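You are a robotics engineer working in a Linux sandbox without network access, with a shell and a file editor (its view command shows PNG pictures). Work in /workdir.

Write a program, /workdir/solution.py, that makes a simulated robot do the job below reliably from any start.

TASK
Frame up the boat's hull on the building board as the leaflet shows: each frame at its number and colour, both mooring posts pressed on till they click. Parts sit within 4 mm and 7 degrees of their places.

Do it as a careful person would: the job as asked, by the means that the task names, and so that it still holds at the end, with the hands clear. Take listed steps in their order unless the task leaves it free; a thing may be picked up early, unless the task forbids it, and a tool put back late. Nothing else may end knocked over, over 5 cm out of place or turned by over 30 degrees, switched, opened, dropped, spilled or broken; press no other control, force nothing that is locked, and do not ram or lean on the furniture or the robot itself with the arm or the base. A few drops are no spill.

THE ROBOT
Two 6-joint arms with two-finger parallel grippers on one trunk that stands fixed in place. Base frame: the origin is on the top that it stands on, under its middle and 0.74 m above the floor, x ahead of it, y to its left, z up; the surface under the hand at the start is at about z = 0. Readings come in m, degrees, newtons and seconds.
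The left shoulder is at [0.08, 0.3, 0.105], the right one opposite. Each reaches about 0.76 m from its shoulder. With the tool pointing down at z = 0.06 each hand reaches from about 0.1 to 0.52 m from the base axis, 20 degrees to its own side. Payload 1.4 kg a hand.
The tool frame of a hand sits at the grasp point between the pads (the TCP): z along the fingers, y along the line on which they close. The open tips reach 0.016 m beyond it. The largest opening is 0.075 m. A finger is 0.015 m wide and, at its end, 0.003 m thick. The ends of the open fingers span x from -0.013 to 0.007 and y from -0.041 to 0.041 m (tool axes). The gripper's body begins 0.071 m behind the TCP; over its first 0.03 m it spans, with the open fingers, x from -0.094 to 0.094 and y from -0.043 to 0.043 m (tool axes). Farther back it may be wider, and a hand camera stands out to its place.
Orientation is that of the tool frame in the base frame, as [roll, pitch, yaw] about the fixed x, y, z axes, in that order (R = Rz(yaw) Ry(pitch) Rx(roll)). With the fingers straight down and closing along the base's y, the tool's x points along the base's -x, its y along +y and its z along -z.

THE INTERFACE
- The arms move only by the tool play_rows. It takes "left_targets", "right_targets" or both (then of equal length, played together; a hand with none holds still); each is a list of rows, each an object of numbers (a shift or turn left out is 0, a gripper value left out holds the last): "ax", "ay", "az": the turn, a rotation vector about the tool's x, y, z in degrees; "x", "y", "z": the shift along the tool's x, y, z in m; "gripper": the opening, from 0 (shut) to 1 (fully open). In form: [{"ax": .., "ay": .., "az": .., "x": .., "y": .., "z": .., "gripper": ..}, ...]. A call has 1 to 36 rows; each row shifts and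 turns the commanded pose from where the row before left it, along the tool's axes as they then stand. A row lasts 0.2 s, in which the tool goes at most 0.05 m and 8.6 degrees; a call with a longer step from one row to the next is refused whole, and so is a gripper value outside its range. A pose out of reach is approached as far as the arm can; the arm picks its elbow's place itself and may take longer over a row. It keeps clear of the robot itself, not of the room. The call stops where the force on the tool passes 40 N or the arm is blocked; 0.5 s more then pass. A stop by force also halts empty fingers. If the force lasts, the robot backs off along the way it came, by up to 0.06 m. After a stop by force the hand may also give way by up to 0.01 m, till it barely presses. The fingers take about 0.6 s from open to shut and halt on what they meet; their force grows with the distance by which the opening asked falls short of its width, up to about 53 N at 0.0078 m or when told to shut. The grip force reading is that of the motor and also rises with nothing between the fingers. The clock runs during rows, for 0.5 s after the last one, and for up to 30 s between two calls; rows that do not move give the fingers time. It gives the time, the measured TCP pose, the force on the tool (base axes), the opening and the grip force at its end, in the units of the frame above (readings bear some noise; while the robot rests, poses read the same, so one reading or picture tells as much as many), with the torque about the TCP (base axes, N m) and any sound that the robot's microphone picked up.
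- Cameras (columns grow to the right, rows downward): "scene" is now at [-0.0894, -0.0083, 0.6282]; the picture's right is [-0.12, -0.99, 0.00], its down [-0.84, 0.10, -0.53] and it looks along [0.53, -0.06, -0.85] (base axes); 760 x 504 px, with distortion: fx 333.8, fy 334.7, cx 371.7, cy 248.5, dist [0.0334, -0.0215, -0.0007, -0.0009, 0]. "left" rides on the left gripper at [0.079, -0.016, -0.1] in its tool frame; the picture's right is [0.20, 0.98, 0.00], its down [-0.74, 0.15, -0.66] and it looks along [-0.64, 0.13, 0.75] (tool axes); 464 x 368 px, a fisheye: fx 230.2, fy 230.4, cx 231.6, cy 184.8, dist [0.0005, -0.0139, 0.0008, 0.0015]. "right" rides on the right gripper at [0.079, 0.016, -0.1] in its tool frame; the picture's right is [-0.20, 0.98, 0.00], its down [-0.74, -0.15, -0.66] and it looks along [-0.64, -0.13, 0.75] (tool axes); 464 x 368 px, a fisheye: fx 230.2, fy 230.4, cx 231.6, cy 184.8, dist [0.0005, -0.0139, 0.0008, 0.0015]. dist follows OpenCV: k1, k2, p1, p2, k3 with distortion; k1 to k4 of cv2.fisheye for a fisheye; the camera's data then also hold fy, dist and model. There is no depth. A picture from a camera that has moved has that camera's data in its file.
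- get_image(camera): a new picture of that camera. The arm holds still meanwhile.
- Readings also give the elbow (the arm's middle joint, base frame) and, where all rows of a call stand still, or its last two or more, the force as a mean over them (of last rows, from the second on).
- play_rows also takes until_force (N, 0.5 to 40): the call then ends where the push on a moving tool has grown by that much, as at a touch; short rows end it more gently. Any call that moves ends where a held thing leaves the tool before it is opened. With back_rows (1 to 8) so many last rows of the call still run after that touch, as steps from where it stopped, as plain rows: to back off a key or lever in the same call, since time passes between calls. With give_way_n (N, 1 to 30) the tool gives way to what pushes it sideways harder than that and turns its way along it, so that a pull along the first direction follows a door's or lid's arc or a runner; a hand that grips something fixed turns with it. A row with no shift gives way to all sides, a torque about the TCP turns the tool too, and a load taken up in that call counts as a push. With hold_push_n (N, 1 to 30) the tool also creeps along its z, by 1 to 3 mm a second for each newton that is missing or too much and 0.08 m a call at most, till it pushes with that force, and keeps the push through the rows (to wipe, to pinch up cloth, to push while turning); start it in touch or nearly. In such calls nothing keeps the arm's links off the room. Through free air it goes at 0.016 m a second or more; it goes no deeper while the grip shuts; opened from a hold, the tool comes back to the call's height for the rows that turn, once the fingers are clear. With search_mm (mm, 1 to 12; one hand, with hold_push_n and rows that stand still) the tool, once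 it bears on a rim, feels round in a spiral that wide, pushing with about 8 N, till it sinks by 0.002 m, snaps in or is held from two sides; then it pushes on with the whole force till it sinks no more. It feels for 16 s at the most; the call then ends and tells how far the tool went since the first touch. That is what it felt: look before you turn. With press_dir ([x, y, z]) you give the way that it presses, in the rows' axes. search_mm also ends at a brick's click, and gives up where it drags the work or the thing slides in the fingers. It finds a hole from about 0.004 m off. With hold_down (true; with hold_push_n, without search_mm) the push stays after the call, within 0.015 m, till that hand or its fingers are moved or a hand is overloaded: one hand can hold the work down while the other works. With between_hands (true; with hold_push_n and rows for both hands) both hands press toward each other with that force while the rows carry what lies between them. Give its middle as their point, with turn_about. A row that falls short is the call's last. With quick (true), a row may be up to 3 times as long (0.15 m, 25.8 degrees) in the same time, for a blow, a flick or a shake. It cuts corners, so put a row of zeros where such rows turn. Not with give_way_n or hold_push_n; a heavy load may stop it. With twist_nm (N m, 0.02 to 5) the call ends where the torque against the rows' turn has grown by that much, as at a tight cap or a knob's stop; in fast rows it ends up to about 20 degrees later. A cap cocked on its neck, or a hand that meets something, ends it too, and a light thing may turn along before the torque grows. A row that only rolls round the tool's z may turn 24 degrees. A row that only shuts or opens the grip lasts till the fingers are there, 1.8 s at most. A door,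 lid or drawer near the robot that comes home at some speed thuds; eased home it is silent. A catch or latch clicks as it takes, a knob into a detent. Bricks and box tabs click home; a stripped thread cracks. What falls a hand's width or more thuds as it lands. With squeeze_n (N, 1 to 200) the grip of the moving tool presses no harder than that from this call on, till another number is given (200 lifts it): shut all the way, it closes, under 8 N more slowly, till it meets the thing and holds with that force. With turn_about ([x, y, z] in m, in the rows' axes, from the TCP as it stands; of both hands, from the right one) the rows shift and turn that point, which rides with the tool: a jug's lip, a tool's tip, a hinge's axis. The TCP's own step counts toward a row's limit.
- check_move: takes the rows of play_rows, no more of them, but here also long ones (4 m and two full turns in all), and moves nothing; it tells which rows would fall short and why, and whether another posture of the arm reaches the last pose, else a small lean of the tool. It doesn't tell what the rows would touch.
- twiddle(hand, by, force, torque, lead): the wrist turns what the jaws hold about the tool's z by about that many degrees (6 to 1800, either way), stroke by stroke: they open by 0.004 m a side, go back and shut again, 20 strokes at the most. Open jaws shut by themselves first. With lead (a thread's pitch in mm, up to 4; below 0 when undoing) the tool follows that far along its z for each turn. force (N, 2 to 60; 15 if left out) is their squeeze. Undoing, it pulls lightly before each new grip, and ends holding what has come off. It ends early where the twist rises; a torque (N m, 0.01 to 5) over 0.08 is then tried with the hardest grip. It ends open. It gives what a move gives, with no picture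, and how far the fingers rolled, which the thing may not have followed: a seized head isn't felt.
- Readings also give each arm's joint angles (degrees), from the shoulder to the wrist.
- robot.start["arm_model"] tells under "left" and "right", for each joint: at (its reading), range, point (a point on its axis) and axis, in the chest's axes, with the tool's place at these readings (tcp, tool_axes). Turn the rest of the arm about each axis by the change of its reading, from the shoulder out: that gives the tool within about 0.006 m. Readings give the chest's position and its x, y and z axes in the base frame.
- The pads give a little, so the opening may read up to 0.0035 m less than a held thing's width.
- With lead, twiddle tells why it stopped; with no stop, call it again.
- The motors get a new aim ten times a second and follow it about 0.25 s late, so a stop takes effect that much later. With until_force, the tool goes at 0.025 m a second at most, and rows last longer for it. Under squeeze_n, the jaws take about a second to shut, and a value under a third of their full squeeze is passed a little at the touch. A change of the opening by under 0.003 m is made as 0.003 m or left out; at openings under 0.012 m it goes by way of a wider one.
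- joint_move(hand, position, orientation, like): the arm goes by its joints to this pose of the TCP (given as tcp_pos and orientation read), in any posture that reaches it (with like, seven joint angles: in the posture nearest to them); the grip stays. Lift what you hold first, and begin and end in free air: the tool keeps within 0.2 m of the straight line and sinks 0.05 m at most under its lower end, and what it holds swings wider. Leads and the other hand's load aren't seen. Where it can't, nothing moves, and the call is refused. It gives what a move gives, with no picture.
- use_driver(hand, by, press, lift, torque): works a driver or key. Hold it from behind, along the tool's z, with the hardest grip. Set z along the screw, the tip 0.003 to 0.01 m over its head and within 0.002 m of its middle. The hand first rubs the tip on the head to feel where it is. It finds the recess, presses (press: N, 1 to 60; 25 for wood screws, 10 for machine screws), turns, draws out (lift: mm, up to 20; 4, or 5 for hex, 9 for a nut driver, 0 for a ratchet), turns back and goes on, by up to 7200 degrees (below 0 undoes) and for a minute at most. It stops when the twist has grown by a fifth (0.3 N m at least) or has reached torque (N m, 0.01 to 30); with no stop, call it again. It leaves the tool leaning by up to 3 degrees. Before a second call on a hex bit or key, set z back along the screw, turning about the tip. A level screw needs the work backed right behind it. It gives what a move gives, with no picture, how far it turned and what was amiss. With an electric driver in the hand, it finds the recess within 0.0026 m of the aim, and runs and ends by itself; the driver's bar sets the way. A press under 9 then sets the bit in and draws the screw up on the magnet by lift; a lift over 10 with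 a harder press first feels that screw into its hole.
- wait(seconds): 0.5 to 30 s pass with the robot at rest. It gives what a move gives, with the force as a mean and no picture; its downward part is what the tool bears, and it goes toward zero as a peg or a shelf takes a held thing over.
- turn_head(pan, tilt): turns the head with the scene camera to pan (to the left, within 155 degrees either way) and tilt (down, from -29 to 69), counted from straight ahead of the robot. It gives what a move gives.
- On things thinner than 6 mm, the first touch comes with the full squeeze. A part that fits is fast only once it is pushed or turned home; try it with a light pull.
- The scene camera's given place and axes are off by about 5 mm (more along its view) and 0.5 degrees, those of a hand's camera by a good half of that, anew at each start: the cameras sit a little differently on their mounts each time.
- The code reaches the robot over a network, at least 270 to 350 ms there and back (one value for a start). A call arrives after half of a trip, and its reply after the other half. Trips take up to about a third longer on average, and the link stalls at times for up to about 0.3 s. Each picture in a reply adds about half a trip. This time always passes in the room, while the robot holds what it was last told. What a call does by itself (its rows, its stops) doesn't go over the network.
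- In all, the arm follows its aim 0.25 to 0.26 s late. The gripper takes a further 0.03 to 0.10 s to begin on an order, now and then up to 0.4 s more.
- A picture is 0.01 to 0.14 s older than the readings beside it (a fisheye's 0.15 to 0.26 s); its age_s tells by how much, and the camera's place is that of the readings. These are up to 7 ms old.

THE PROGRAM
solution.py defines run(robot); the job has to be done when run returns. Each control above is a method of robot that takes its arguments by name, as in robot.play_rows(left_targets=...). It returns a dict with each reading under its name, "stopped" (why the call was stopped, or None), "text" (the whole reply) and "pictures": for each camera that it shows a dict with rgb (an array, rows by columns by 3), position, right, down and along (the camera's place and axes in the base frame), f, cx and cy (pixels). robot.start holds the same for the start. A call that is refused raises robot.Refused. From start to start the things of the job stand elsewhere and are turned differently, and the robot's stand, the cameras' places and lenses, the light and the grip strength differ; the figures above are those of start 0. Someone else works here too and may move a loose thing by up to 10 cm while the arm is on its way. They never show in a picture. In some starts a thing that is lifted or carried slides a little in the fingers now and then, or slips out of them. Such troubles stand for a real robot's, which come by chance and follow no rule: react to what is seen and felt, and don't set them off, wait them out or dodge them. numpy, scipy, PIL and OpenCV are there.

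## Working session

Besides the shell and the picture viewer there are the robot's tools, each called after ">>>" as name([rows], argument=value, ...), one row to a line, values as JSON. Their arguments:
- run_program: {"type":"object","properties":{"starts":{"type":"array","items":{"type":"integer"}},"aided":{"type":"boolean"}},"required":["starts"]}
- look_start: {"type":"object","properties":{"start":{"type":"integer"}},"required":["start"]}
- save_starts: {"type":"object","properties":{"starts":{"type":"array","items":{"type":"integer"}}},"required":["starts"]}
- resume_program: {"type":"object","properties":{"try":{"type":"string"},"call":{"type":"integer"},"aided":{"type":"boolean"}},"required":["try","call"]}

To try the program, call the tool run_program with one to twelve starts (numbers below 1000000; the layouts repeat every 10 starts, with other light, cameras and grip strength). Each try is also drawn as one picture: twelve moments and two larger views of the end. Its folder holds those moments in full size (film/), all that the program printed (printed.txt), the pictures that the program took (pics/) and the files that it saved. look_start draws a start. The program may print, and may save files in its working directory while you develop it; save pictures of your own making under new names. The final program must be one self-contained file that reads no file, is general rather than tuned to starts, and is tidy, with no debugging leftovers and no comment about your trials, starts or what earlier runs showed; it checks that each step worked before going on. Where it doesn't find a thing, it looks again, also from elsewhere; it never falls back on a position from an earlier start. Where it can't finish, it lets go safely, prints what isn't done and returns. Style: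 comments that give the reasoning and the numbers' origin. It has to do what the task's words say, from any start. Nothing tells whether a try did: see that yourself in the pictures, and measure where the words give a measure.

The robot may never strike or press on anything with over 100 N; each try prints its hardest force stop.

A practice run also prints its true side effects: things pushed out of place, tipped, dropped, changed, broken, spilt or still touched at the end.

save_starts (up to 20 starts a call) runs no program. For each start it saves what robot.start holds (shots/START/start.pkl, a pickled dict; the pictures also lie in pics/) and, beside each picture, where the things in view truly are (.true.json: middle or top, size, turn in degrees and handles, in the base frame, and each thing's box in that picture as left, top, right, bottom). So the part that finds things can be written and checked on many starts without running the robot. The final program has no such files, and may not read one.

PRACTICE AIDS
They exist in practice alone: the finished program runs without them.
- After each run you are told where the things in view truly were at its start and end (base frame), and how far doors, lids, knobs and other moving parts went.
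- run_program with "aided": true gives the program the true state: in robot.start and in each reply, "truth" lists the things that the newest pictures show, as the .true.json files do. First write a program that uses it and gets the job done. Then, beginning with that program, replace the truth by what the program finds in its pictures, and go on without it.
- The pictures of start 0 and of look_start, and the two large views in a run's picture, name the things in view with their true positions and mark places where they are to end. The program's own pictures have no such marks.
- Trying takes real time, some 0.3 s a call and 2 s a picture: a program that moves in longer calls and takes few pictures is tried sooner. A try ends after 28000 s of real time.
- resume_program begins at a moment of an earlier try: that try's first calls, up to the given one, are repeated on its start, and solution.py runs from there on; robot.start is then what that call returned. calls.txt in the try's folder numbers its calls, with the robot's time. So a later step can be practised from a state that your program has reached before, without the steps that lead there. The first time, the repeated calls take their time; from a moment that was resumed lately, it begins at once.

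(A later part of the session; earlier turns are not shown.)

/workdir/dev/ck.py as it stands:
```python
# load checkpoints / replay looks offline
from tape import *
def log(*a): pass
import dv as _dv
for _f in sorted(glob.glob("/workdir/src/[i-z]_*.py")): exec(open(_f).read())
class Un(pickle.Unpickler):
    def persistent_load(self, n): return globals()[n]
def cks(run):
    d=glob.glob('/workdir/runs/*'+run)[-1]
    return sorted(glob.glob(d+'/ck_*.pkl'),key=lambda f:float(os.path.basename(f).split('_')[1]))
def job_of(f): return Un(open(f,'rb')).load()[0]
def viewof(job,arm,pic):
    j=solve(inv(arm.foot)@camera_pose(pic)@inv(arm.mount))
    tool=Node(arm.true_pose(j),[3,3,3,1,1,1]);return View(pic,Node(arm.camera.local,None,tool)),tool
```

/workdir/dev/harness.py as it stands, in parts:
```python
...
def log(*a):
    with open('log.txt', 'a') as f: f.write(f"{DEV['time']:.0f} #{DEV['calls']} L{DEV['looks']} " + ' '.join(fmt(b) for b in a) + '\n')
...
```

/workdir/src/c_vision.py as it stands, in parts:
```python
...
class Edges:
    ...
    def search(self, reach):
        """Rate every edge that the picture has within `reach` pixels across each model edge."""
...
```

```bash
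cd /workdir && cat src/b_shape.py src/c_vision.py
```

```text
# ---------------------------------------------------------------- shapes

# Typical colours in the pictures, with white made neutral.  Only their ratios are used.
PAINTS = dict(table=(82, 98, 76), white=(215, 215, 215), wood=(125, 93, 55), deck=(204, 187, 142),
              cedar=(125, 70, 44), char=(88, 50, 29), ply=(140, 113, 68), brass=(115, 88, 26), hand=(35, 32, 32), lead=(65, 60, 57),
              copper=(105, 55, 24), navy=(29, 52, 108), red=(165, 28, 26), yellow=(205, 180, 35),
              green=(50, 120, 42), blue=(35, 75, 160), pink=(210, 135, 160), orange=(205, 108, 28),
              purple=(98, 40, 132), black=(30, 27, 28))
PAINT_INDEX = {name: index for index, name in enumerate(PAINTS)}
TABLE, PLY, LIT_PLY = (PAINT_INDEX[name] for name in ("table", "ply", "deck"))
PAINT_LOG = np.log(np.array(list(PAINTS.values())) + 10.0)


def slab(start, way, low, high):
    """Distances at which rays enter and leave a box."""
    one, other = (low - start) / way, (high - start) / way
    return np.minimum(one, other).max(1), np.maximum(one, other).min(1)


def box_distance(points, low, high):
    return np.linalg.norm(np.maximum(low - points, points - high).clip(0), axis=-1)


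class Solid:
    """An outline drawn out from `low` to `high` along one axis (0, 1, 2 for x, y, z).

    `rim` is the paint of its walls, where they differ, as the charred edges of plywood do."""

    def __init__(self, outline, axis, low, high, paint, rim=None):
        self.outline, self.axis = np.array(outline, float), axis
        self.paint, self.rim = PAINT_INDEX[paint], PAINT_INDEX[rim or paint]
        self.plane = [k for k in range(3) if k != axis]
        self.sides = np.roll(self.outline, -1, 0) - self.outline
        self.low, self.high = self.lift(self.outline.min(0), low), self.lift(self.outline.max(0), high)
        self.is_box = len(self.outline) == 4 and not self.sides.prod(1).any()

    def lift(self, flat, level):
        return np.insert(np.asarray(flat, float), self.axis, level, -1)

    def hit(self, start, way):
        near, far = slab(start, way, self.low, self.high)
        result = np.where((near < far) & (near > 0), near, np.inf)
        some = np.nonzero(np.isfinite(result))[0]
        if self.is_box or not len(some):
            return result
        flat, corner = way[some][:, self.plane], self.outline - start[self.plane]
        cross = flat[:, :1] * self.sides[:, 1] - flat[:, 1:] * self.sides[:, 0] + 1e-15
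        at = (corner[:, 0] * self.sides[:, 1] - corner[:, 1] * self.sides[:, 0]) / cross
        part = (corner[:, 0] * flat[:, 1:] - corner[:, 1] * flat[:, :1]) / cross
        ahead = (part >= 0) & (part < 1) & (at > near[some, None] - 1e-6)
        wall = np.where(ahead & (at < far[some, None]), at, np.inf).min(1)
        result[some] = np.where(ahead.sum(1) % 2 == 1, near[some], wall)
        return result

    def paint_at(self, points, up):
        """Plywood that faces up to the light is as pale as a deck."""
        inward = np.minimum(points - self.low, self.high - points)[:, self.axis]
        return np.where(inward > 1e-3, self.rim, LIT_PLY if self.paint == PLY and abs(up[self.axis]) > 0.6 else self.paint)

    def distance(self, points):
        flat, level = points[:, self.plane], points[:, self.axis]
        beyond = np.maximum(self.low[self.axis] - level, level - self.high[self.axis])
        offset = flat[:, None] - self.outline
        share = ((offset * self.sides).sum(-1) / (self.sides ** 2).sum(-1)).clip(0, 1)
        aside = np.linalg.norm(offset - share[..., None] * self.sides, axis=-1).min(1)
        level_with = (offset[..., 1] >= 0) != (offset[..., 1] >= self.sides[:, 1])
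        ahead = (offset[..., 1] * self.sides[:, 0] - offset[..., 0] * self.sides[:, 1]) * self.sides[:, 1] > 0
        aside[(level_with & ahead).sum(1) % 2 == 1] *= -1
        return np.hypot(aside.clip(0), beyond.clip(0)) + np.maximum(aside, beyond).clip(None, 0)

    def edges(self):
        """Each edge's ends, the normals of its two faces, and whether it is a real corner."""
        area = (self.outline[:, 0] * self.sides[:, 1] - self.outline[:, 1] * self.sides[:, 0]).sum()
        walls = self.lift(unit(self.sides[:, ::-1] * [1, -1]) * np.sign(area), 0)
        lid, low, high = np.eye(3)[self.axis], self.low[self.axis], self.high[self.axis]
        for k, (corner, side) in enumerate(zip(self.outline, self.sides)):
            yield self.lift(corner, low), self.lift(corner + side, low), (walls[k], -lid), True
            yield self.lift(corner, high), self.lift(corner + side, high), (walls[k], lid), True
            yield self.lift(corner, low), self.lift(corner, high), (walls[k], walls[k - 1]), walls[k] @ walls[k - 1] < 0.8


class Shape:
    """Solids, with points every millimetre or so along their edges."""

    def __init__(self, solids):
        self.solids = solids
        self.low = np.min([solid.low for solid in solids], 0)
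        self.high = np.max([solid.high for solid in solids], 0)
        self.corners = np.stack(np.meshgrid(*zip(self.low, self.high)), -1).reshape(8, 3)
        rows = []
        for index, solid in enumerate(solids):
            for one, other, faces, sharp in solid.edges():
                length = norm(other - one)
                count = int(length / 1.2)
                rows += [(one + (other - one) * (k + 0.5) / count, (other - one) / length, length / count,
                          faces, sharp, index) for k in range(count)]
        self.points, self.along, self.pitch, self.faces, self.sharp, self.solid = map(np.array, zip(*rows))

    def bounds(self, start, way):
        return slab(start, way, self.low, self.high)

    def distance(self, points, limits):
        """Distance of each point from the shape, where that is under its limit."""
        result = limits.copy()
        near = np.nonzero(box_distance(points, self.low, self.high) <= limits.clip(0))[0]
        for solid in self.solids if len(near) else []:
            some = near[box_distance(points[near], solid.low, solid.high) <= result[near].clip(0)]
            result[some] = np.minimum(result[some], solid.distance(points[some]))
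        return result


def box(xs, ys, zs, paint):
    (x0, x1), (y0, y1) = sorted(xs), sorted(ys)
    return Solid([(x0, y0), (x1, y0), (x1, y1), (x0, y1)], 2, min(zs), max(zs), paint)


def rod(x, radius, low, high, paint):
    angles = np.arange(16) * np.pi / 8
    return Solid(np.stack([x + radius * np.cos(angles), radius * np.sin(angles)], 1), 2, low, high, paint)


def mirrored(half, axis):
    """A whole outline from its half, mirrored in the given coordinate."""
    flip = np.array([-1, 1] if axis == 0 else [1, -1])
    return list(half) + [tuple(flip * point) for point in np.array(half, float)[::-1] if point[axis]]


# ---------------------------------------------------------------- seeing
# Every thing is a small 3D model.  Its pose is found by laying the model's edges
# on the picture's edges, which is good to a fraction of a pixel.

class Node:
    """A frame whose pose (in its parent, or the room) is known only roughly."""

    def __init__(self, local, doubt=None, parent=None, shape=None):
        self.parent, self.shape, self.doubt = parent, shape, None
        self.expect(local, doubt)

    def expect(self, local, doubt=None):
        """`doubt` is a covariance, or the six standard deviations of a step."""
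        self.local, self.prior = local.copy(), local.copy()
        if doubt is not None:
            self.doubt = np.diag(np.square(doubt)) if np.ndim(doubt) == 1 else doubt

    def surprise(self):
        step = step_of(inv(self.prior) @ self.local)
        return step @ np.linalg.solve(self.doubt, step)

    def world(self):
        return self.local if self.parent is None else self.parent.world() @ self.local

    def chain(self):
        return [self] + ([] if self.parent is None else self.parent.chain())


class View:
    """A picture with its lens, taken from the frame `node` (x right, y down, z along) past the `fingers`."""

    def __init__(self, picture, node, fingers=()):
        self.node, self.fingers = node, list(fingers)
        self.rgb = np.asarray(picture["rgb"], np.float32)
        self.focal = np.array([picture["f"], picture.get("fy", picture["f"])], float)
        self.centre = np.array([picture["cx"], picture["cy"]], float)
        self.dist = np.array(picture.get("dist", np.zeros(5)), float)
        self.fisheye = picture.get("model") == "fisheye"
        self.smooth = cv2.GaussianBlur(self.rgb, (0, 0), 0.6)
        self.size = np.array(self.rgb.shape[1::-1])

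    def lens(self, points):
        """Pixels of points given in the camera's frame."""
        k = self.dist
        if self.fisheye:
            radius = np.hypot(points[..., 0], points[..., 1]) + 1e-9
            angle = np.arctan2(radius, points[..., 2])
            s = np.minimum(angle, 1.6) ** 2
            scale = angle * (1 + s * (k[0] + s * (k[1] + s * (k[2] + s * k[3])))) / radius
            return points[..., :2] * scale[..., None] * self.focal + self.centre
        depth = np.maximum(points[..., 2], 1e-3)
        x, y = points[..., 0] / depth, points[..., 1] / depth
        s = np.minimum(x * x + y * y, 2.5)
        scale = 1 + s * (k[0] + s * (k[1] + s * k[4]))
        flat = np.stack([x * scale + 2 * k[2] * x * y + k[3] * (s + 2 * x * x),
                         y * scale + 2 * k[3] * x * y + k[2] * (s + 2 * y * y)], -1)
        return flat * self.focal + self.centre

    def project(self, points):
        return self.lens(apply(inv(self.node.world()), points))

    def rays(self, pixels):
        """Unit directions in the room of the given pixels (the lens undone by iteration)."""
        wanted = (np.asarray(pixels, float) - self.centre) / self.focal
        flat = wanted.copy()
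        for _ in range(5):
            radius = np.linalg.norm(flat, axis=-1, keepdims=True) + 1e-9
            angle = radius if self.fisheye else np.arctan(radius)
            local = np.concatenate([flat * np.sin(angle) / radius, np.cos(angle)], -1)
            flat += wanted - (self.lens(local) - self.centre) / self.focal
        return local @ self.node.world()[:3, :3].T

    def on_level(self, pixels, height):
        rays, eye = self.rays(pixels), self.node.world()[:3, 3]
        return eye + rays * ((height - eye[2]) / np.minimum(rays[..., 2:], -1e-3))

    def inside(self, pixels, rim=4):
        good = ((pixels > rim) & (pixels < self.size - 1 - rim)).all(-1)
        if self.fisheye:  # the image circle ends at 60 degrees
            good &= np.linalg.norm((pixels - self.centre) / self.focal, axis=-1) < 1.04 - rim / 230
        return good

    def sample(self, pixels, image=None):
        grid = pixels.astype(np.float32)
        return cv2.remap(self.smooth if image is None else image, grid[..., 0], grid[..., 1],
                         cv2.INTER_CUBIC, borderMode=cv2.BORDER_REPLICATE)


def cast(eye, rays, bodies):
    """What each ray meets first: its distance, the paint and the solid's identity."""
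    depth = np.where(rays[:, 2] < 0, (eye[2] + 0.5) / np.maximum(-rays[:, 2], 1e-6), 1e6)
    paint = np.full(len(rays), TABLE)
    owner = np.zeros(len(rays), np.int64)
    for body in bodies:
        back = inv(body.world())
        start, way = apply(back, eye), rays @ back[:3, :3].T
        way = np.where(np.abs(way) < 1e-9, 1e-9, way)
        near, far = body.shape.bounds(start, way)
        some = np.nonzero((near < far) & (far > 0) & (near < depth))[0]
        if not len(some):
            continue
        for index, solid in enumerate(body.shape.solids):
            hit = solid.hit(start, way[some])
            first = hit < depth[some]
            depth[some[first]] = hit[first]
            paint[some[first]] = solid.paint_at(start + way[some[first]] * hit[first, None], back[:3, 2])
            owner[some[first]] = id(body) + index
    return depth, paint, owner


def colour_match(one, other, paint_one, paint_other):
    """How well (0 to 1) the colours on an edge's two sides suit the paints expected there.

    Ratios of colours do not depend on the camera's cast, and hue ratios not on shade."""
    seen = np.log(one + 10) - np.log(other + 10)
    wanted = (PAINT_LOG[paint_one] - PAINT_LOG[paint_other])[:, None]
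    seen_light, wanted_light = seen.mean(-1), wanted.mean(-1)
    seen_hue, wanted_hue = seen - seen_light[..., None], wanted - wanted_light[..., None]
    size = np.linalg.norm(wanted_hue, axis=-1)
    shade = np.abs(seen_light - wanted_light)  # shaded faces also look warmer
    hue_error = np.linalg.norm(seen_hue - wanted_hue, axis=-1) / (0.12 + 0.5 * size + 0.15 * shade)
    light_error = shade / np.where(size > 0, 0.65 + 0.1 * np.abs(wanted_light), 1.0)
    return np.exp(-0.5 * (hue_error ** 2 + light_error ** 2))


class Edges:
    """The model edges that one view should show, and the picture's edges near each."""

    def __init__(self, view, targets, bodies, reach, spacing=3.0):
        self.view, self.targets = view, targets
        eye, bodies = view.node.world()[:3, 3], bodies + view.fingers
        columns = [self.outline(index, body, eye, spacing) for index, body in enumerate(targets)]
        which, local, place, pixel, normal, owner, outer = map(np.concatenate, zip(*columns))
        distance = np.linalg.norm(place - eye, axis=1)
        keep = np.nonzero(cast(eye, unit(place - eye), bodies)[0] > distance - 0.2)[0]
        beside = [cast(eye, view.rays(pixel[keep] + side * 1.8 * normal[keep]), bodies) for side in (1, -1)]
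        own = [hit[2] == owner[keep] for hit in beside]
        # An edge counts where its solid shows beside it and nothing nearer crowds it.
        crowded = [~mine & (hit[0] < distance[keep] - 12) for mine, hit in zip(own, beside)]
        good = np.where(outer[keep], own[0] != own[1], own[0] & own[1]) & ~crowded[0] & ~crowded[1]
        keep = keep[good]
        self.which, self.local = which[keep], local[keep]
        self.pixel, self.normal = pixel[keep], normal[keep]
        self.paints = [hit[1][good] for hit in beside]
        self.search(reach)

    def outline(self, index, body, eye, spacing):
        shape, frame, view = body.shape, body.world(), self.view
        sight = apply(inv(frame), eye) - shape.points
        front = (shape.faces * sight[:, None]).sum(-1) > 0
        outer = front[:, 0] != front[:, 1]
        some = np.nonzero(outer | (front[:, 0] & shape.sharp))[0]
        place = apply(frame, shape.points[some])
        pixel = view.project(place)
        along = view.project(apply(frame, shape.points[some] + shape.along[some] * 0.1)) - pixel
        # Thin the points out to about one for every few pixels of edge.
        covered = np.cumsum(np.minimum(np.linalg.norm(along, axis=1) * 10 * shape.pitch[some] / spacing, 1))
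        good = view.inside(pixel) & (np.diff(np.floor(covered), prepend=0) > 0)
        some, along = some[good], unit(along[good])
        probe = place[good] + shape.faces[some].sum(1) @ frame[:3, :3].T * 0.03
        return (np.full(len(some), index), shape.points[some], probe, pixel[good],
                along[:, ::-1] * [1, -1], id(body) + shape.solid[some], outer[some])

    def search(self, reach):
        """Rate every edge that the picture has within `reach` pixels across each model edge."""
        self.offsets = np.arange(-reach - 2, reach + 2.01, 0.5)
        self.place = self.quality = np.zeros((len(self.pixel), 1))
        if not len(self.pixel) or not reach:
            return
        line = self.pixel[:, None] + self.offsets[:, None] * self.normal[:, None]
        along = self.normal[:, None, ::-1] * [1, -1]
        colour = np.maximum(sum(self.view.sample(line + k * along) for k in (-1, 0, 1)) / 3, 0)
        slope = np.linalg.norm(colour[:, 2:] - colour[:, :-2], axis=-1)
        before, middle, after = slope[:, 2:-4], slope[:, 3:-3], slope[:, 4:-2]
        peak = (middle >= before) & (middle > after) & self.view.inside(line[:, 4:-4], 3)
        fine = 0.25 * (after - before) / np.maximum(2 * middle - before - after, 1e-6)
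        match = colour_match(colour[:, 8:], colour[:, :-8], *self.paints)
        contrast = middle / (np.linalg.norm(colour[:, 4:-4], axis=-1) * 0.05 + 3)
        quality = peak * match * contrast ** 2 / (1 + contrast ** 2)
        quality[self.paints[0] == self.paints[1]] *= 0.6  # grain and shade look like such edges
        best = np.argsort(-quality, axis=1)[:, :2 + int(reach) // 2]
        self.place = np.take_along_axis(self.offsets[4:-4] + np.clip(fine, -0.3, 0.3), best, 1)
        self.quality = np.take_along_axis(quality, best, 1)

    def linearise(self, free):
        """How far each model edge has moved across itself, and its slope by each free step."""
        place = np.zeros_like(self.local)
        for index, body in enumerate(self.targets):
            place[self.which == index] = apply(body.world(), self.local[self.which == index])
        pixel = self.view.project(place)
        slope = np.stack([((self.view.project(place + 0.01 * axis) - pixel) * self.normal).sum(1) * 100
                          for axis in np.eye(3)], 1)
        jacobian = np.zeros((len(place), 6 * len(free)))
        for k, node in enumerate(free):
            sign = np.array([node in body.chain() for body in self.targets], float)
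            sign = sign[self.which] - (node in self.view.node.chain())
            frame = node.world()
            twist = np.cross(place - frame[:3, 3], slope) * DEG
            jacobian[:, 6 * k:6 * k + 6] = np.hstack([slope @ frame[:3, :3], twist @ frame[:3, :3]]) * sign[:, None]
        return ((pixel - self.pixel) * self.normal).sum(1), jacobian

    def agreement(self, moved, width):
        return self.quality * np.exp(-0.5 * ((self.place - moved[..., None]) / width) ** 2)


EDGE_NOISE = 1.2  # px; more than a single point's scatter, since neighbours err alike


def settle(sets, free, widths):
    """Gauss-Newton steps with each point drawn to the edges near it; returns the information."""
    stiffness = block_diag(*[np.linalg.inv(node.doubt) for node in free])
    for width in widths:
        information = stiffness.copy()
        pull = -stiffness @ np.concatenate([step_of(inv(node.prior) @ node.local) for node in free])
        for edges in sets:
            moved, jacobian = edges.linearise(free)
            share = edges.agreement(moved, width)
            share *= edges.quality.clip(0, 0.5) * 2 / (share.sum(1, keepdims=True) + 0.08)
            scaled = jacobian / max(EDGE_NOISE, width) ** 2
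            information += scaled.T @ (jacobian * share.sum(1)[:, None])
            pull += scaled.T @ (share * (edges.place - moved[:, None])).sum(1)
        for node, step in zip(free, np.linalg.solve(information, pull).reshape(-1, 6)):
            node.local = node.local @ pose(*step)
    return information


def merit(sets, free, width=1.0):
    """The edges' agreement with the picture, less the price of leaving the expected poses."""
    total = sum(edges.agreement(edges.linearise([])[0], width).max(1).sum() for edges in sets)
    return total - sum(node.surprise() for node in free)


def fit(views, targets, bodies, free, reach=None, tries=3):
    """Move the `free` nodes till the `targets` lie on the pictures; `bodies` may hide them."""
    root = block_diag(*[np.linalg.cholesky(node.doubt) for node in free])
    if reach is None:  # as far as the doubts let most of the edges stray
        strays = np.vstack([Edges(view, targets, bodies, 0, 8.0).linearise(free)[1] @ root for view in views])
        reach = int(np.clip(2.5 * np.percentile([0, *np.linalg.norm(strays, axis=1)], 85), 5, 32))
    sets = [Edges(view, targets, bodies, reach, 4.0) for view in views]
    # Draw poses from the doubts and start from the best, lest a wrong edge catch the model.
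    draws = np.random.default_rng(0).normal(size=(1500, len(root))) * np.linspace(0, 1.5, 1500)[:, None]
    score = -0.5 * (draws ** 2).sum(1)
    draws = draws @ root.T
    for edges in sets:
        table = np.stack([edges.agreement(np.full(len(edges.pixel), at), 1 + reach / 8).max(1)
                          for at in edges.offsets], 1)
        column = (edges.linearise(free)[1] @ draws.T - edges.offsets[0]) * 2 + 0.5
        score += np.take_along_axis(table, column.astype(int).clip(0, table.shape[1] - 1), 1).sum(0)
    start, results = [node.local for node in free], []
    for index in [0, *np.argsort(-score)[:tries]]:
        for node, local, step in zip(free, start, draws[index].reshape(-1, 6)):
            node.local = local @ pose(*step)
        settle(sets, free, [1 + reach / 5, 1 + reach / 8, 2, 1.5, 1.2])
        results.append((merit(sets, free), [node.local for node in free]))
    for node, local in zip(free, max(results, key=lambda result: result[0])[1]):
        node.local = local
    if reach > 15:  # after so long a way, other edges are in sight
        return fit(views, targets, bodies, free, 10, tries)
    for near, widths in ((5, [2, 1.5, 1.2]), (3, [1.2, 0.9, 0.8, 0.8])):
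        sets = [Edges(view, targets, bodies, near) for view in views]
        information = settle(sets, free, widths)
    return Fit(sets, free, information)


class Fit:
    """The outcome of a fit: how well each target is borne out, and how sure each pose is."""

    def __init__(self, sets, free, information):
        self.sets, self.free = sets, free
        self.covariance = np.linalg.inv(information)
        self.which = np.concatenate([edges.which for edges in sets])
        self.agreed = np.concatenate([edges.agreement(edges.linearise([])[0], 1.0).max(1) for edges in sets])
        self.telling = np.concatenate([edges.paints[0] != edges.paints[1] for edges in sets])

    def support(self, *bodies):
        """Share of the bodies' edges between two paints that the picture shows, and their number."""
        mine = np.isin(self.which, [self.sets[0].targets.index(body) for body in bodies]) & self.telling
        return float((self.agreed[mine] > 0.15).sum() / max(mine.sum(), 1)), int(mine.sum())

    def spread(self, node):
        k = 6 * self.free.index(node)
        return self.covariance[k:k + 6, k:k + 6]
```

```bash
cd /workdir && grep -h -o "survey.*" runs/*/log.txt | sort | uniq | cut -c1-110 | head -60; grep -h "found" runs/0[23]*/log.txt | awk '{print $5,$6,$7}' | sed 's/\[.*//' | awk '{s=$NF; $NF=""; a[$0]=a[$0]" "s} END{for(k in a) print k, a[k]}' | cut -c1-220; cat dev/s35.py dev/r1.py dev/r2.py; cat lg.sh; ls runs | tail -12; df -h /workdir | tail -1
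```

```text
survey [0.33 0.86 0.69 0.65] [5 0 2 7 4 3 6 1] [812.8 -109.9 -0.0 0.0 -0.0 21.0]
survey [0.71 0.72 0.68 0.62] [5 0 2 7 4 3 6 1] [492.5 0.3 0.0 0.0 -0.0 -89.4]
survey [0.72 0.73 0.69 0.61] [5 0 2 7 4 3 6 1] [489.5 3.9 0.0 0.0 -0.0 -89.4]
survey [0.74 0.78 0.63 0.60] [5 0 2 7 4 3 6 1] [496.7 -1.3 0.0 0.0 -0.0 -90.2]
survey [0.74 0.80 0.67 0.64] [5 0 2 7 4 3 6 1] [496.7 -1.3 0.0 0.0 -0.0 -90.2]
survey [0.74 0.84 0.71 0.67] [6 0 2 4 7 3 5 1] [447.0 -56.5 0.0 0.0 -0.0 -90.2]
survey [0.75 0.74 0.70 0.61] [5 0 2 7 4 3 6 1] [427.1 153.0 -0.0 -0.0 -0.0 -89.9]
survey [0.75 0.78 0.61 0.60] [5 0 2 7 4 3 6 1] [496.7 -1.3 0.0 0.0 -0.0 -90.2]
survey [0.75 0.81 0.65 0.65] [5 0 2 7 4 3 6 1] [496.7 -1.3 0.0 0.0 -0.0 -90.2]
survey [0.75 0.81 0.67 0.64] [5 0 2 7 4 3 6 1] [496.7 -1.3 0.0 0.0 -0.0 -90.2]
survey [0.76 0.77 0.68 0.66] [5 0 2 7 4 3 6 1] [493.1 -5.0 -0.0 0.0 -0.0 -89.8]
survey [0.78 0.90 0.71 0.68] [5 3 1 7 4 0 6 2] [446.0 -47.0 0.0 0.0 -0.0 -90.0]
survey [0.79 0.88 0.71 0.63] [5 3 1 7 4 0 6 2] [502.5 4.3 0.0 0.0 -0.0 -89.8]
survey [0.80 0.86 0.70 0.64] [6 0 2 4 7 3 5 1] [484.3 -4.3 -0.0 -0.0 0.0 -90.0]
survey [0.81 0.86 0.66 0.64] [6 0 2 4 7 3 5 1] [441.6 -54.4 -0.0 0.0 0.0 -90.1]
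survey [0.83 0.79 0.71 0.63] [6 0 2 4 7 3 5 1] [493.1 -0.4 0.0 0.0 -0.0 -90.4]
survey [0.83 0.79 0.71 0.63] [6 0 2 4 7 3 5 1] [493.2 -0.3 0.0 0.0 -0.0 -90.4]
survey [0.83 0.81 0.73 0.65] [6 0 2 4 7 3 5 1] [493.2 -0.3 0.0 0.0 -0.0 -90.4]
survey [0.83 0.85 0.79 0.70] [6 0 2 4 7 3 5 1] [493.2 -0.3 0.0 0.0 -0.0 -90.4]
survey [0.84 0.80 0.73 0.66] [6 0 2 4 7 3 5 1] [493.2 -0.3 0.0 0.0 -0.0 -90.4]
survey [0.84 0.82 0.73 0.65] [6 0 2 4 7 3 5 1] [493.1 -0.3 0.0 0.0 -0.0 -90.4]
afterdeck   0.86 0.86 0.88 0.84 0.85 0.86 0.84 0.87 0.85 0.87 0.86 0.86
second post   0.71 0.53 0.72 0.66 0.72 0.57 0.57 0.59 0.67
servo bed   0.72 0.80 0.74 0.79 0.72 0.77 0.76 0.75 0.80 0.68 0.80 0.77
bow post   0.66 0.72 0.68 0.57
foredeck   0.81 0.81 0.84 0.80 0.83 0.83 0.80 0.84 0.82 0.82 0.84 0.86
ballast saddle   0.89 0.88 0.86 0.78 0.83 0.90 0.88 0.89 0.84 0.86 0.85 0.86
first post   0.57 0.72 0.74 0.75 0.68 0.72 0.74 0.69 0.71 0.73
motor bed   0.77 0.81 0.75 0.78 0.81 0.83 0.75 0.76 0.78 0.75 0.77 0.79
stern post   0.74 0.72 0.74 0.74
from ck import *
def ov(run):
    d=glob.glob('/workdir/runs/*'+run)[-1]
    with open(d+'/tape.pkl','rb') as f:
        while True:
            n,kw,r=pickle.load(f)
            if n=='get_image' and kw['camera']=='scene': return r['pictures']['scene']
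if __name__=='__main__':
  for run in ('030_start35','030_start33'):
    p=ov(run);s=Search(View(p,Node(camera_pose(p))))
    print([x.round().tolist() for x in s.patches('white',230,30,8)])
    print(s.logs[215:228:4,350:400:20].reshape(-1,3).mean(0)-PAINT_LOG[1], s.maps[1][205:230:4,350:400:20].mean())
    cv2.imwrite(f'../tmp/w{run[-2:]}.png',np.hstack([s.maps[1]*255,s.maps[0]*255]))
  cv2.imwrite('../tmp/a.png',np.vstack([cv2.imread(f'../tmp/w{k}.png') for k in (35,33)]))
from h1 import *
class Fake: start = pickle.load(open('/workdir/shots/0/start.pkl', 'rb'))
def case(run,n,solo=True):
    run=f'030_start{run}';old,part,place,views,scene,call=load(run,n)
    job=Job(Fake);job.arms=old.arms;job.room.gaps=old.room.gaps
    for a,b in zip([old.board,old.stand]+old.racks,[job.board,job.stand]+job.racks): b.local=a.local
    job.room.bodies=[job.board,job.stand]+job.racks;names={p.name:p for p in old.parts}
    for q in job.parts:
        p=names.get(q.name)
        if p is not None and p.seat:
            q.rest_in(job.slots[old.slots.index(p.seat)] if q in job.frames else Seat(job.stand if p.seat.bearer else None,p.seat.local,p.seat.rise),on_table(1,1))
        else:
            f=[f for f in glob.glob(f'../tmp/hunt_{run}_*.pkl') if pickle.load(open(f,'rb'))[0]==q.name]
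            if not f: continue
            q.rest_in(Seat(None,pickle.load(open(f[0],'rb'))[1],60 if q in job.frames else 25),[1]*6)
        job.room.bodies.append(q)
    part=next(q for q in job.parts if q.name==part.name)
    for g in job.steps:
        if part in g: break
        for p in g:
            p.rest_in(job.vacant(p,p.homes)[0],on_table(1,1));p.done=True
            if p not in job.room.bodies: job.room.bodies.append(p)
    for p in job.frames:
        if p is not part and p.seat and p.local[2,2]<0.9 and p in job.room.bodies: job.room.bodies.remove(p)
    return job,part
def desc(m,part):
    if m is None: return '-'
    a=part.world()@m.way@m.hold;b=m.seat.world()@m.hold;p=lambda t:round(np.arccos(-t[2,2])/DEG)
    return f'{m.price:.0f}{m.arm.side[0]} w{m.width:.0f} p{p(a)}>{p(b)}'
CASES=[(42,0),(42,3),(42,1),(48,5),(49,1),(49,4),(49,5),(42,6),(49,8),(42,10),(48,12),(49,12)]
if __name__=='__main__':
  for run,n in CASES[int(sys.argv[1])::2]:
    job,part=case(run,n);t0=time.time();pl=Planner(job.room,job.arms,part,job.vacant(part,part.homes));g=part.rescues
    st=pl.starts(g);out=[f'takes { {a.side[0]:(int(np.isfinite(s.min(0)).sum()),round(s.min(),1)) for a,s in st.items()} }','home '+desc(pl.home(),part)]
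    out+=['rescue home '+desc(cheapest(pl.move(a,g,s,pl.homes,pl.strain(a,pl.homes,g,RELEASE_GAP,np.isfinite(s.min(0)))) for a,s in st.items()),part)]
    if part not in job.frames and part is not job.keel: out+=['up '+desc(pl.to_stop(job.table_stops(part,part.faces[0]),g),part)]
    t1=time.time();out+=['hand '+desc(pl.to_other_hand(),part)];t2=time.time()
    stops=[s for f in part.faces[1:] for s in job.table_stops(part,f,1)];out+=['flat '+desc(pl.to_stop(stops,g,np.zeros(len(stops))),part)]
    print(run,n,part.name,len(g.prices),'; '.join(out),f'{t1-t0:.0f} {t2-t1:.0f}s'.replace('np.float64',''),flush=True)
from r1 import *
for run,n in CASES[int(sys.argv[1])::2]:
    job,part=case(run,n);t0=time.time();g=part.rescues;homes=job.vacant(part,part.homes);pl=Planner(job.room,job.arms,part,homes,g);p1=Planner(job.room,job.arms,part,homes,part.grips)
    st=pl.starts(g);out=[f'takes { {a.side[0]:(int(np.isfinite(s.min(0)).sum()),round(s.min(),1)) for a,s in st.items()} }','home '+desc(pl.home(),part)]
    if part in job.posts:
        S=job.table_stops(part,part.faces[0],1);S+=[Seat(None,s.local,20,tilt=20) for s in S];out+=['up '+desc(p1.to_stop(S,g),part)]
    stops=[s for f in part.faces[1:] for s in job.table_stops(part,f,2)];m=pl.to_stop(stops,g);out+=['flat '+desc(m,part)]
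    m=m or pl.to_stop(stops,g,np.zeros(len(stops)))
    if m:
        part.rest_in(m.seat,[1]*6);out+=['then '+desc(pl.home(),part)]
        if part in job.posts: out+=['up '+desc(p1.to_stop(S,g),part)]
        else: out+=['hand '+desc(p1.to_other_hand(),part)]
    print(run,n,part.name,len(g.prices),'; '.join(out),f'{time.time()-t0:.0f}s',flush=True)
#!/bin/bash
# lg.sh RUN [maxindent] [from-regex] : compact log
d=$(ls -d /workdir/runs/*$1 | tail -1); n=${2:-4}
awk -v n=$n -v f="${3:-.}" '$0~f{on=1} on&&/^[0-9]+ #/{s=$0; sub(/^[0-9]+ #[0-9]+ L[0-9]+ /,"",s); match(s,/^ */); if (RLENGTH<=n && s!~/^CHECKP/) {if (RLENGTH==0) print; else print $3 s}}' $d/log.txt | sed 's/-0\.0\b/0/g; s/\b0\.0\b/0/g; s/  */ /g' | cut -c1-${W:-170}
026_start14
027_start14
028_start14
029_start14
030_start30
030_start33
030_start35
030_start37
030_start41
030_start42
030_start48
030_start49
/dev/vda        252G  6.2G   76G   8% /
```

```bash
cd /workdir && python3 - <<'E'
import re,glob,collections,numpy as np
S=collections.defaultdict(list);P=collections.defaultdict(list)
for f in glob.glob('runs/030_start3[037]/log.txt'):
    cur=None;first=False
    for l in open(f):
        m=re.search(r'PLAN (.*?) (left|right)',l)
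        if m: cur=re.sub(r' \d','',m[1]).replace('first ','').replace('second ','');first=True
        m=re.search(r'watch \(([\d.]+),(\d+)\) \(([\d.]+),(\d+)\).*palm \[(.*)\]',l)
        if m:
            S[cur].append((float(m[1]),int(m[2]),float(m[3])))
            if first: P[cur].append([float(x) for x in m[5].split()]);first=False
np.set_printoptions(precision=2,suppress=True,linewidth=200)
for k,v in S.items():
    v=np.array(v);print(k,len(v),np.percentile(v[:,0],[0,10,50,100]),np.percentile(v[:,1],[0,50]),'boat',np.percentile(v[:,2],[0,50]),'palm max',np.abs(P[k]).max(0))
E
grep -h " sight" runs/030_start3[037]/log.txt | sed 's/.*sight //' | python3 -c "
import sys,re,collections,numpy as np
S=collections.defaultdict(list)
for l in sys.stdin:
    m=re.match(r'(.*?) (-?[\d.]+) \(([\d.]+),(\d+)\) \(([\d.]+),(\d+)\)',l); S[re.sub(r' \d','',m[1]).replace('first ','').replace('second ','')].append((float(m[3]),int(m[4])))
for k,v in S.items(): v=np.array(v);print(k,len(v),np.percentile(v[:,0],[0,10,50]).round(2),np.percentile(v[:,1],[0,50]))
"
```

```text
keel 32 [0.93 0.94 0.97 0.99] [172.  182.5] boat [0.98 1.  ] palm max [1.3  0.31 0.27 0.33 0.31 0.13]
frame 156 [0.8  0.9  0.95 1.  ] [52.  82.5] boat [0.84 0.92] palm max [3.3  0.39 2.3  0.38 1.4  0.4 ]
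ballast saddle 15 [0.72 0.81 0.89 1.  ] [16. 73.] boat [0.85 0.88] palm max [1.  0.4 1.2 0.4 1.6 0.1]
servo bed 15 [0.83 0.86 0.9  1.  ] [34. 86.] boat [0.84 0.87] palm max [0.3  0.4  1.6  0.7  0.5  0.19]
motor bed 24 [0.84 0.84 0.91 0.98] [35. 85.] boat [0.79 0.84] palm max [0.5 0.3 1.4 1.1 1.2 0.8]
stringer 52 [0.79 0.82 0.92 1.  ] [32. 57.] boat [0.71 0.78] palm max [1.6  0.43 0.72 0.5  0.57 0.56]
foredeck 16 [0.81 0.84 0.86 0.91] [180. 216.] boat [0.8  0.83] palm max [1.6 0.2 1.2 0.1 0.2 0.3]
afterdeck 13 [0.83 0.86 0.88 0.93] [221. 232.] boat [0.77 0.82] palm max [0.85 0.29 0.59 0.47 0.15 0.14]
post 47 [0.85 0.9  0.96 1.  ] [18. 25.] boat [0.79 0.83] palm max [1.3  0.29 1.1  0.34 0.9  0.05]
keel 11 [0.75 0.77 0.92] [111. 173.]
frame 102 [0.77 0.86 0.93] [ 77.  108.5]
ballast saddle 16 [0.5  0.66 0.85] [65. 76.]
servo bed 21 [0.65 0.76 0.94] [57. 81.]
motor bed 17 [0.59 0.61 0.91] [46. 87.]
stringer 26 [0.77 0.82 0.93] [61. 96.]
foredeck 11 [0.91 0.94 0.98] [172. 236.]
afterdeck 13 [0.88 0.96 1.  ] [174. 248.]
post 38 [0.84 0.89 0.95] [26. 39.]
```

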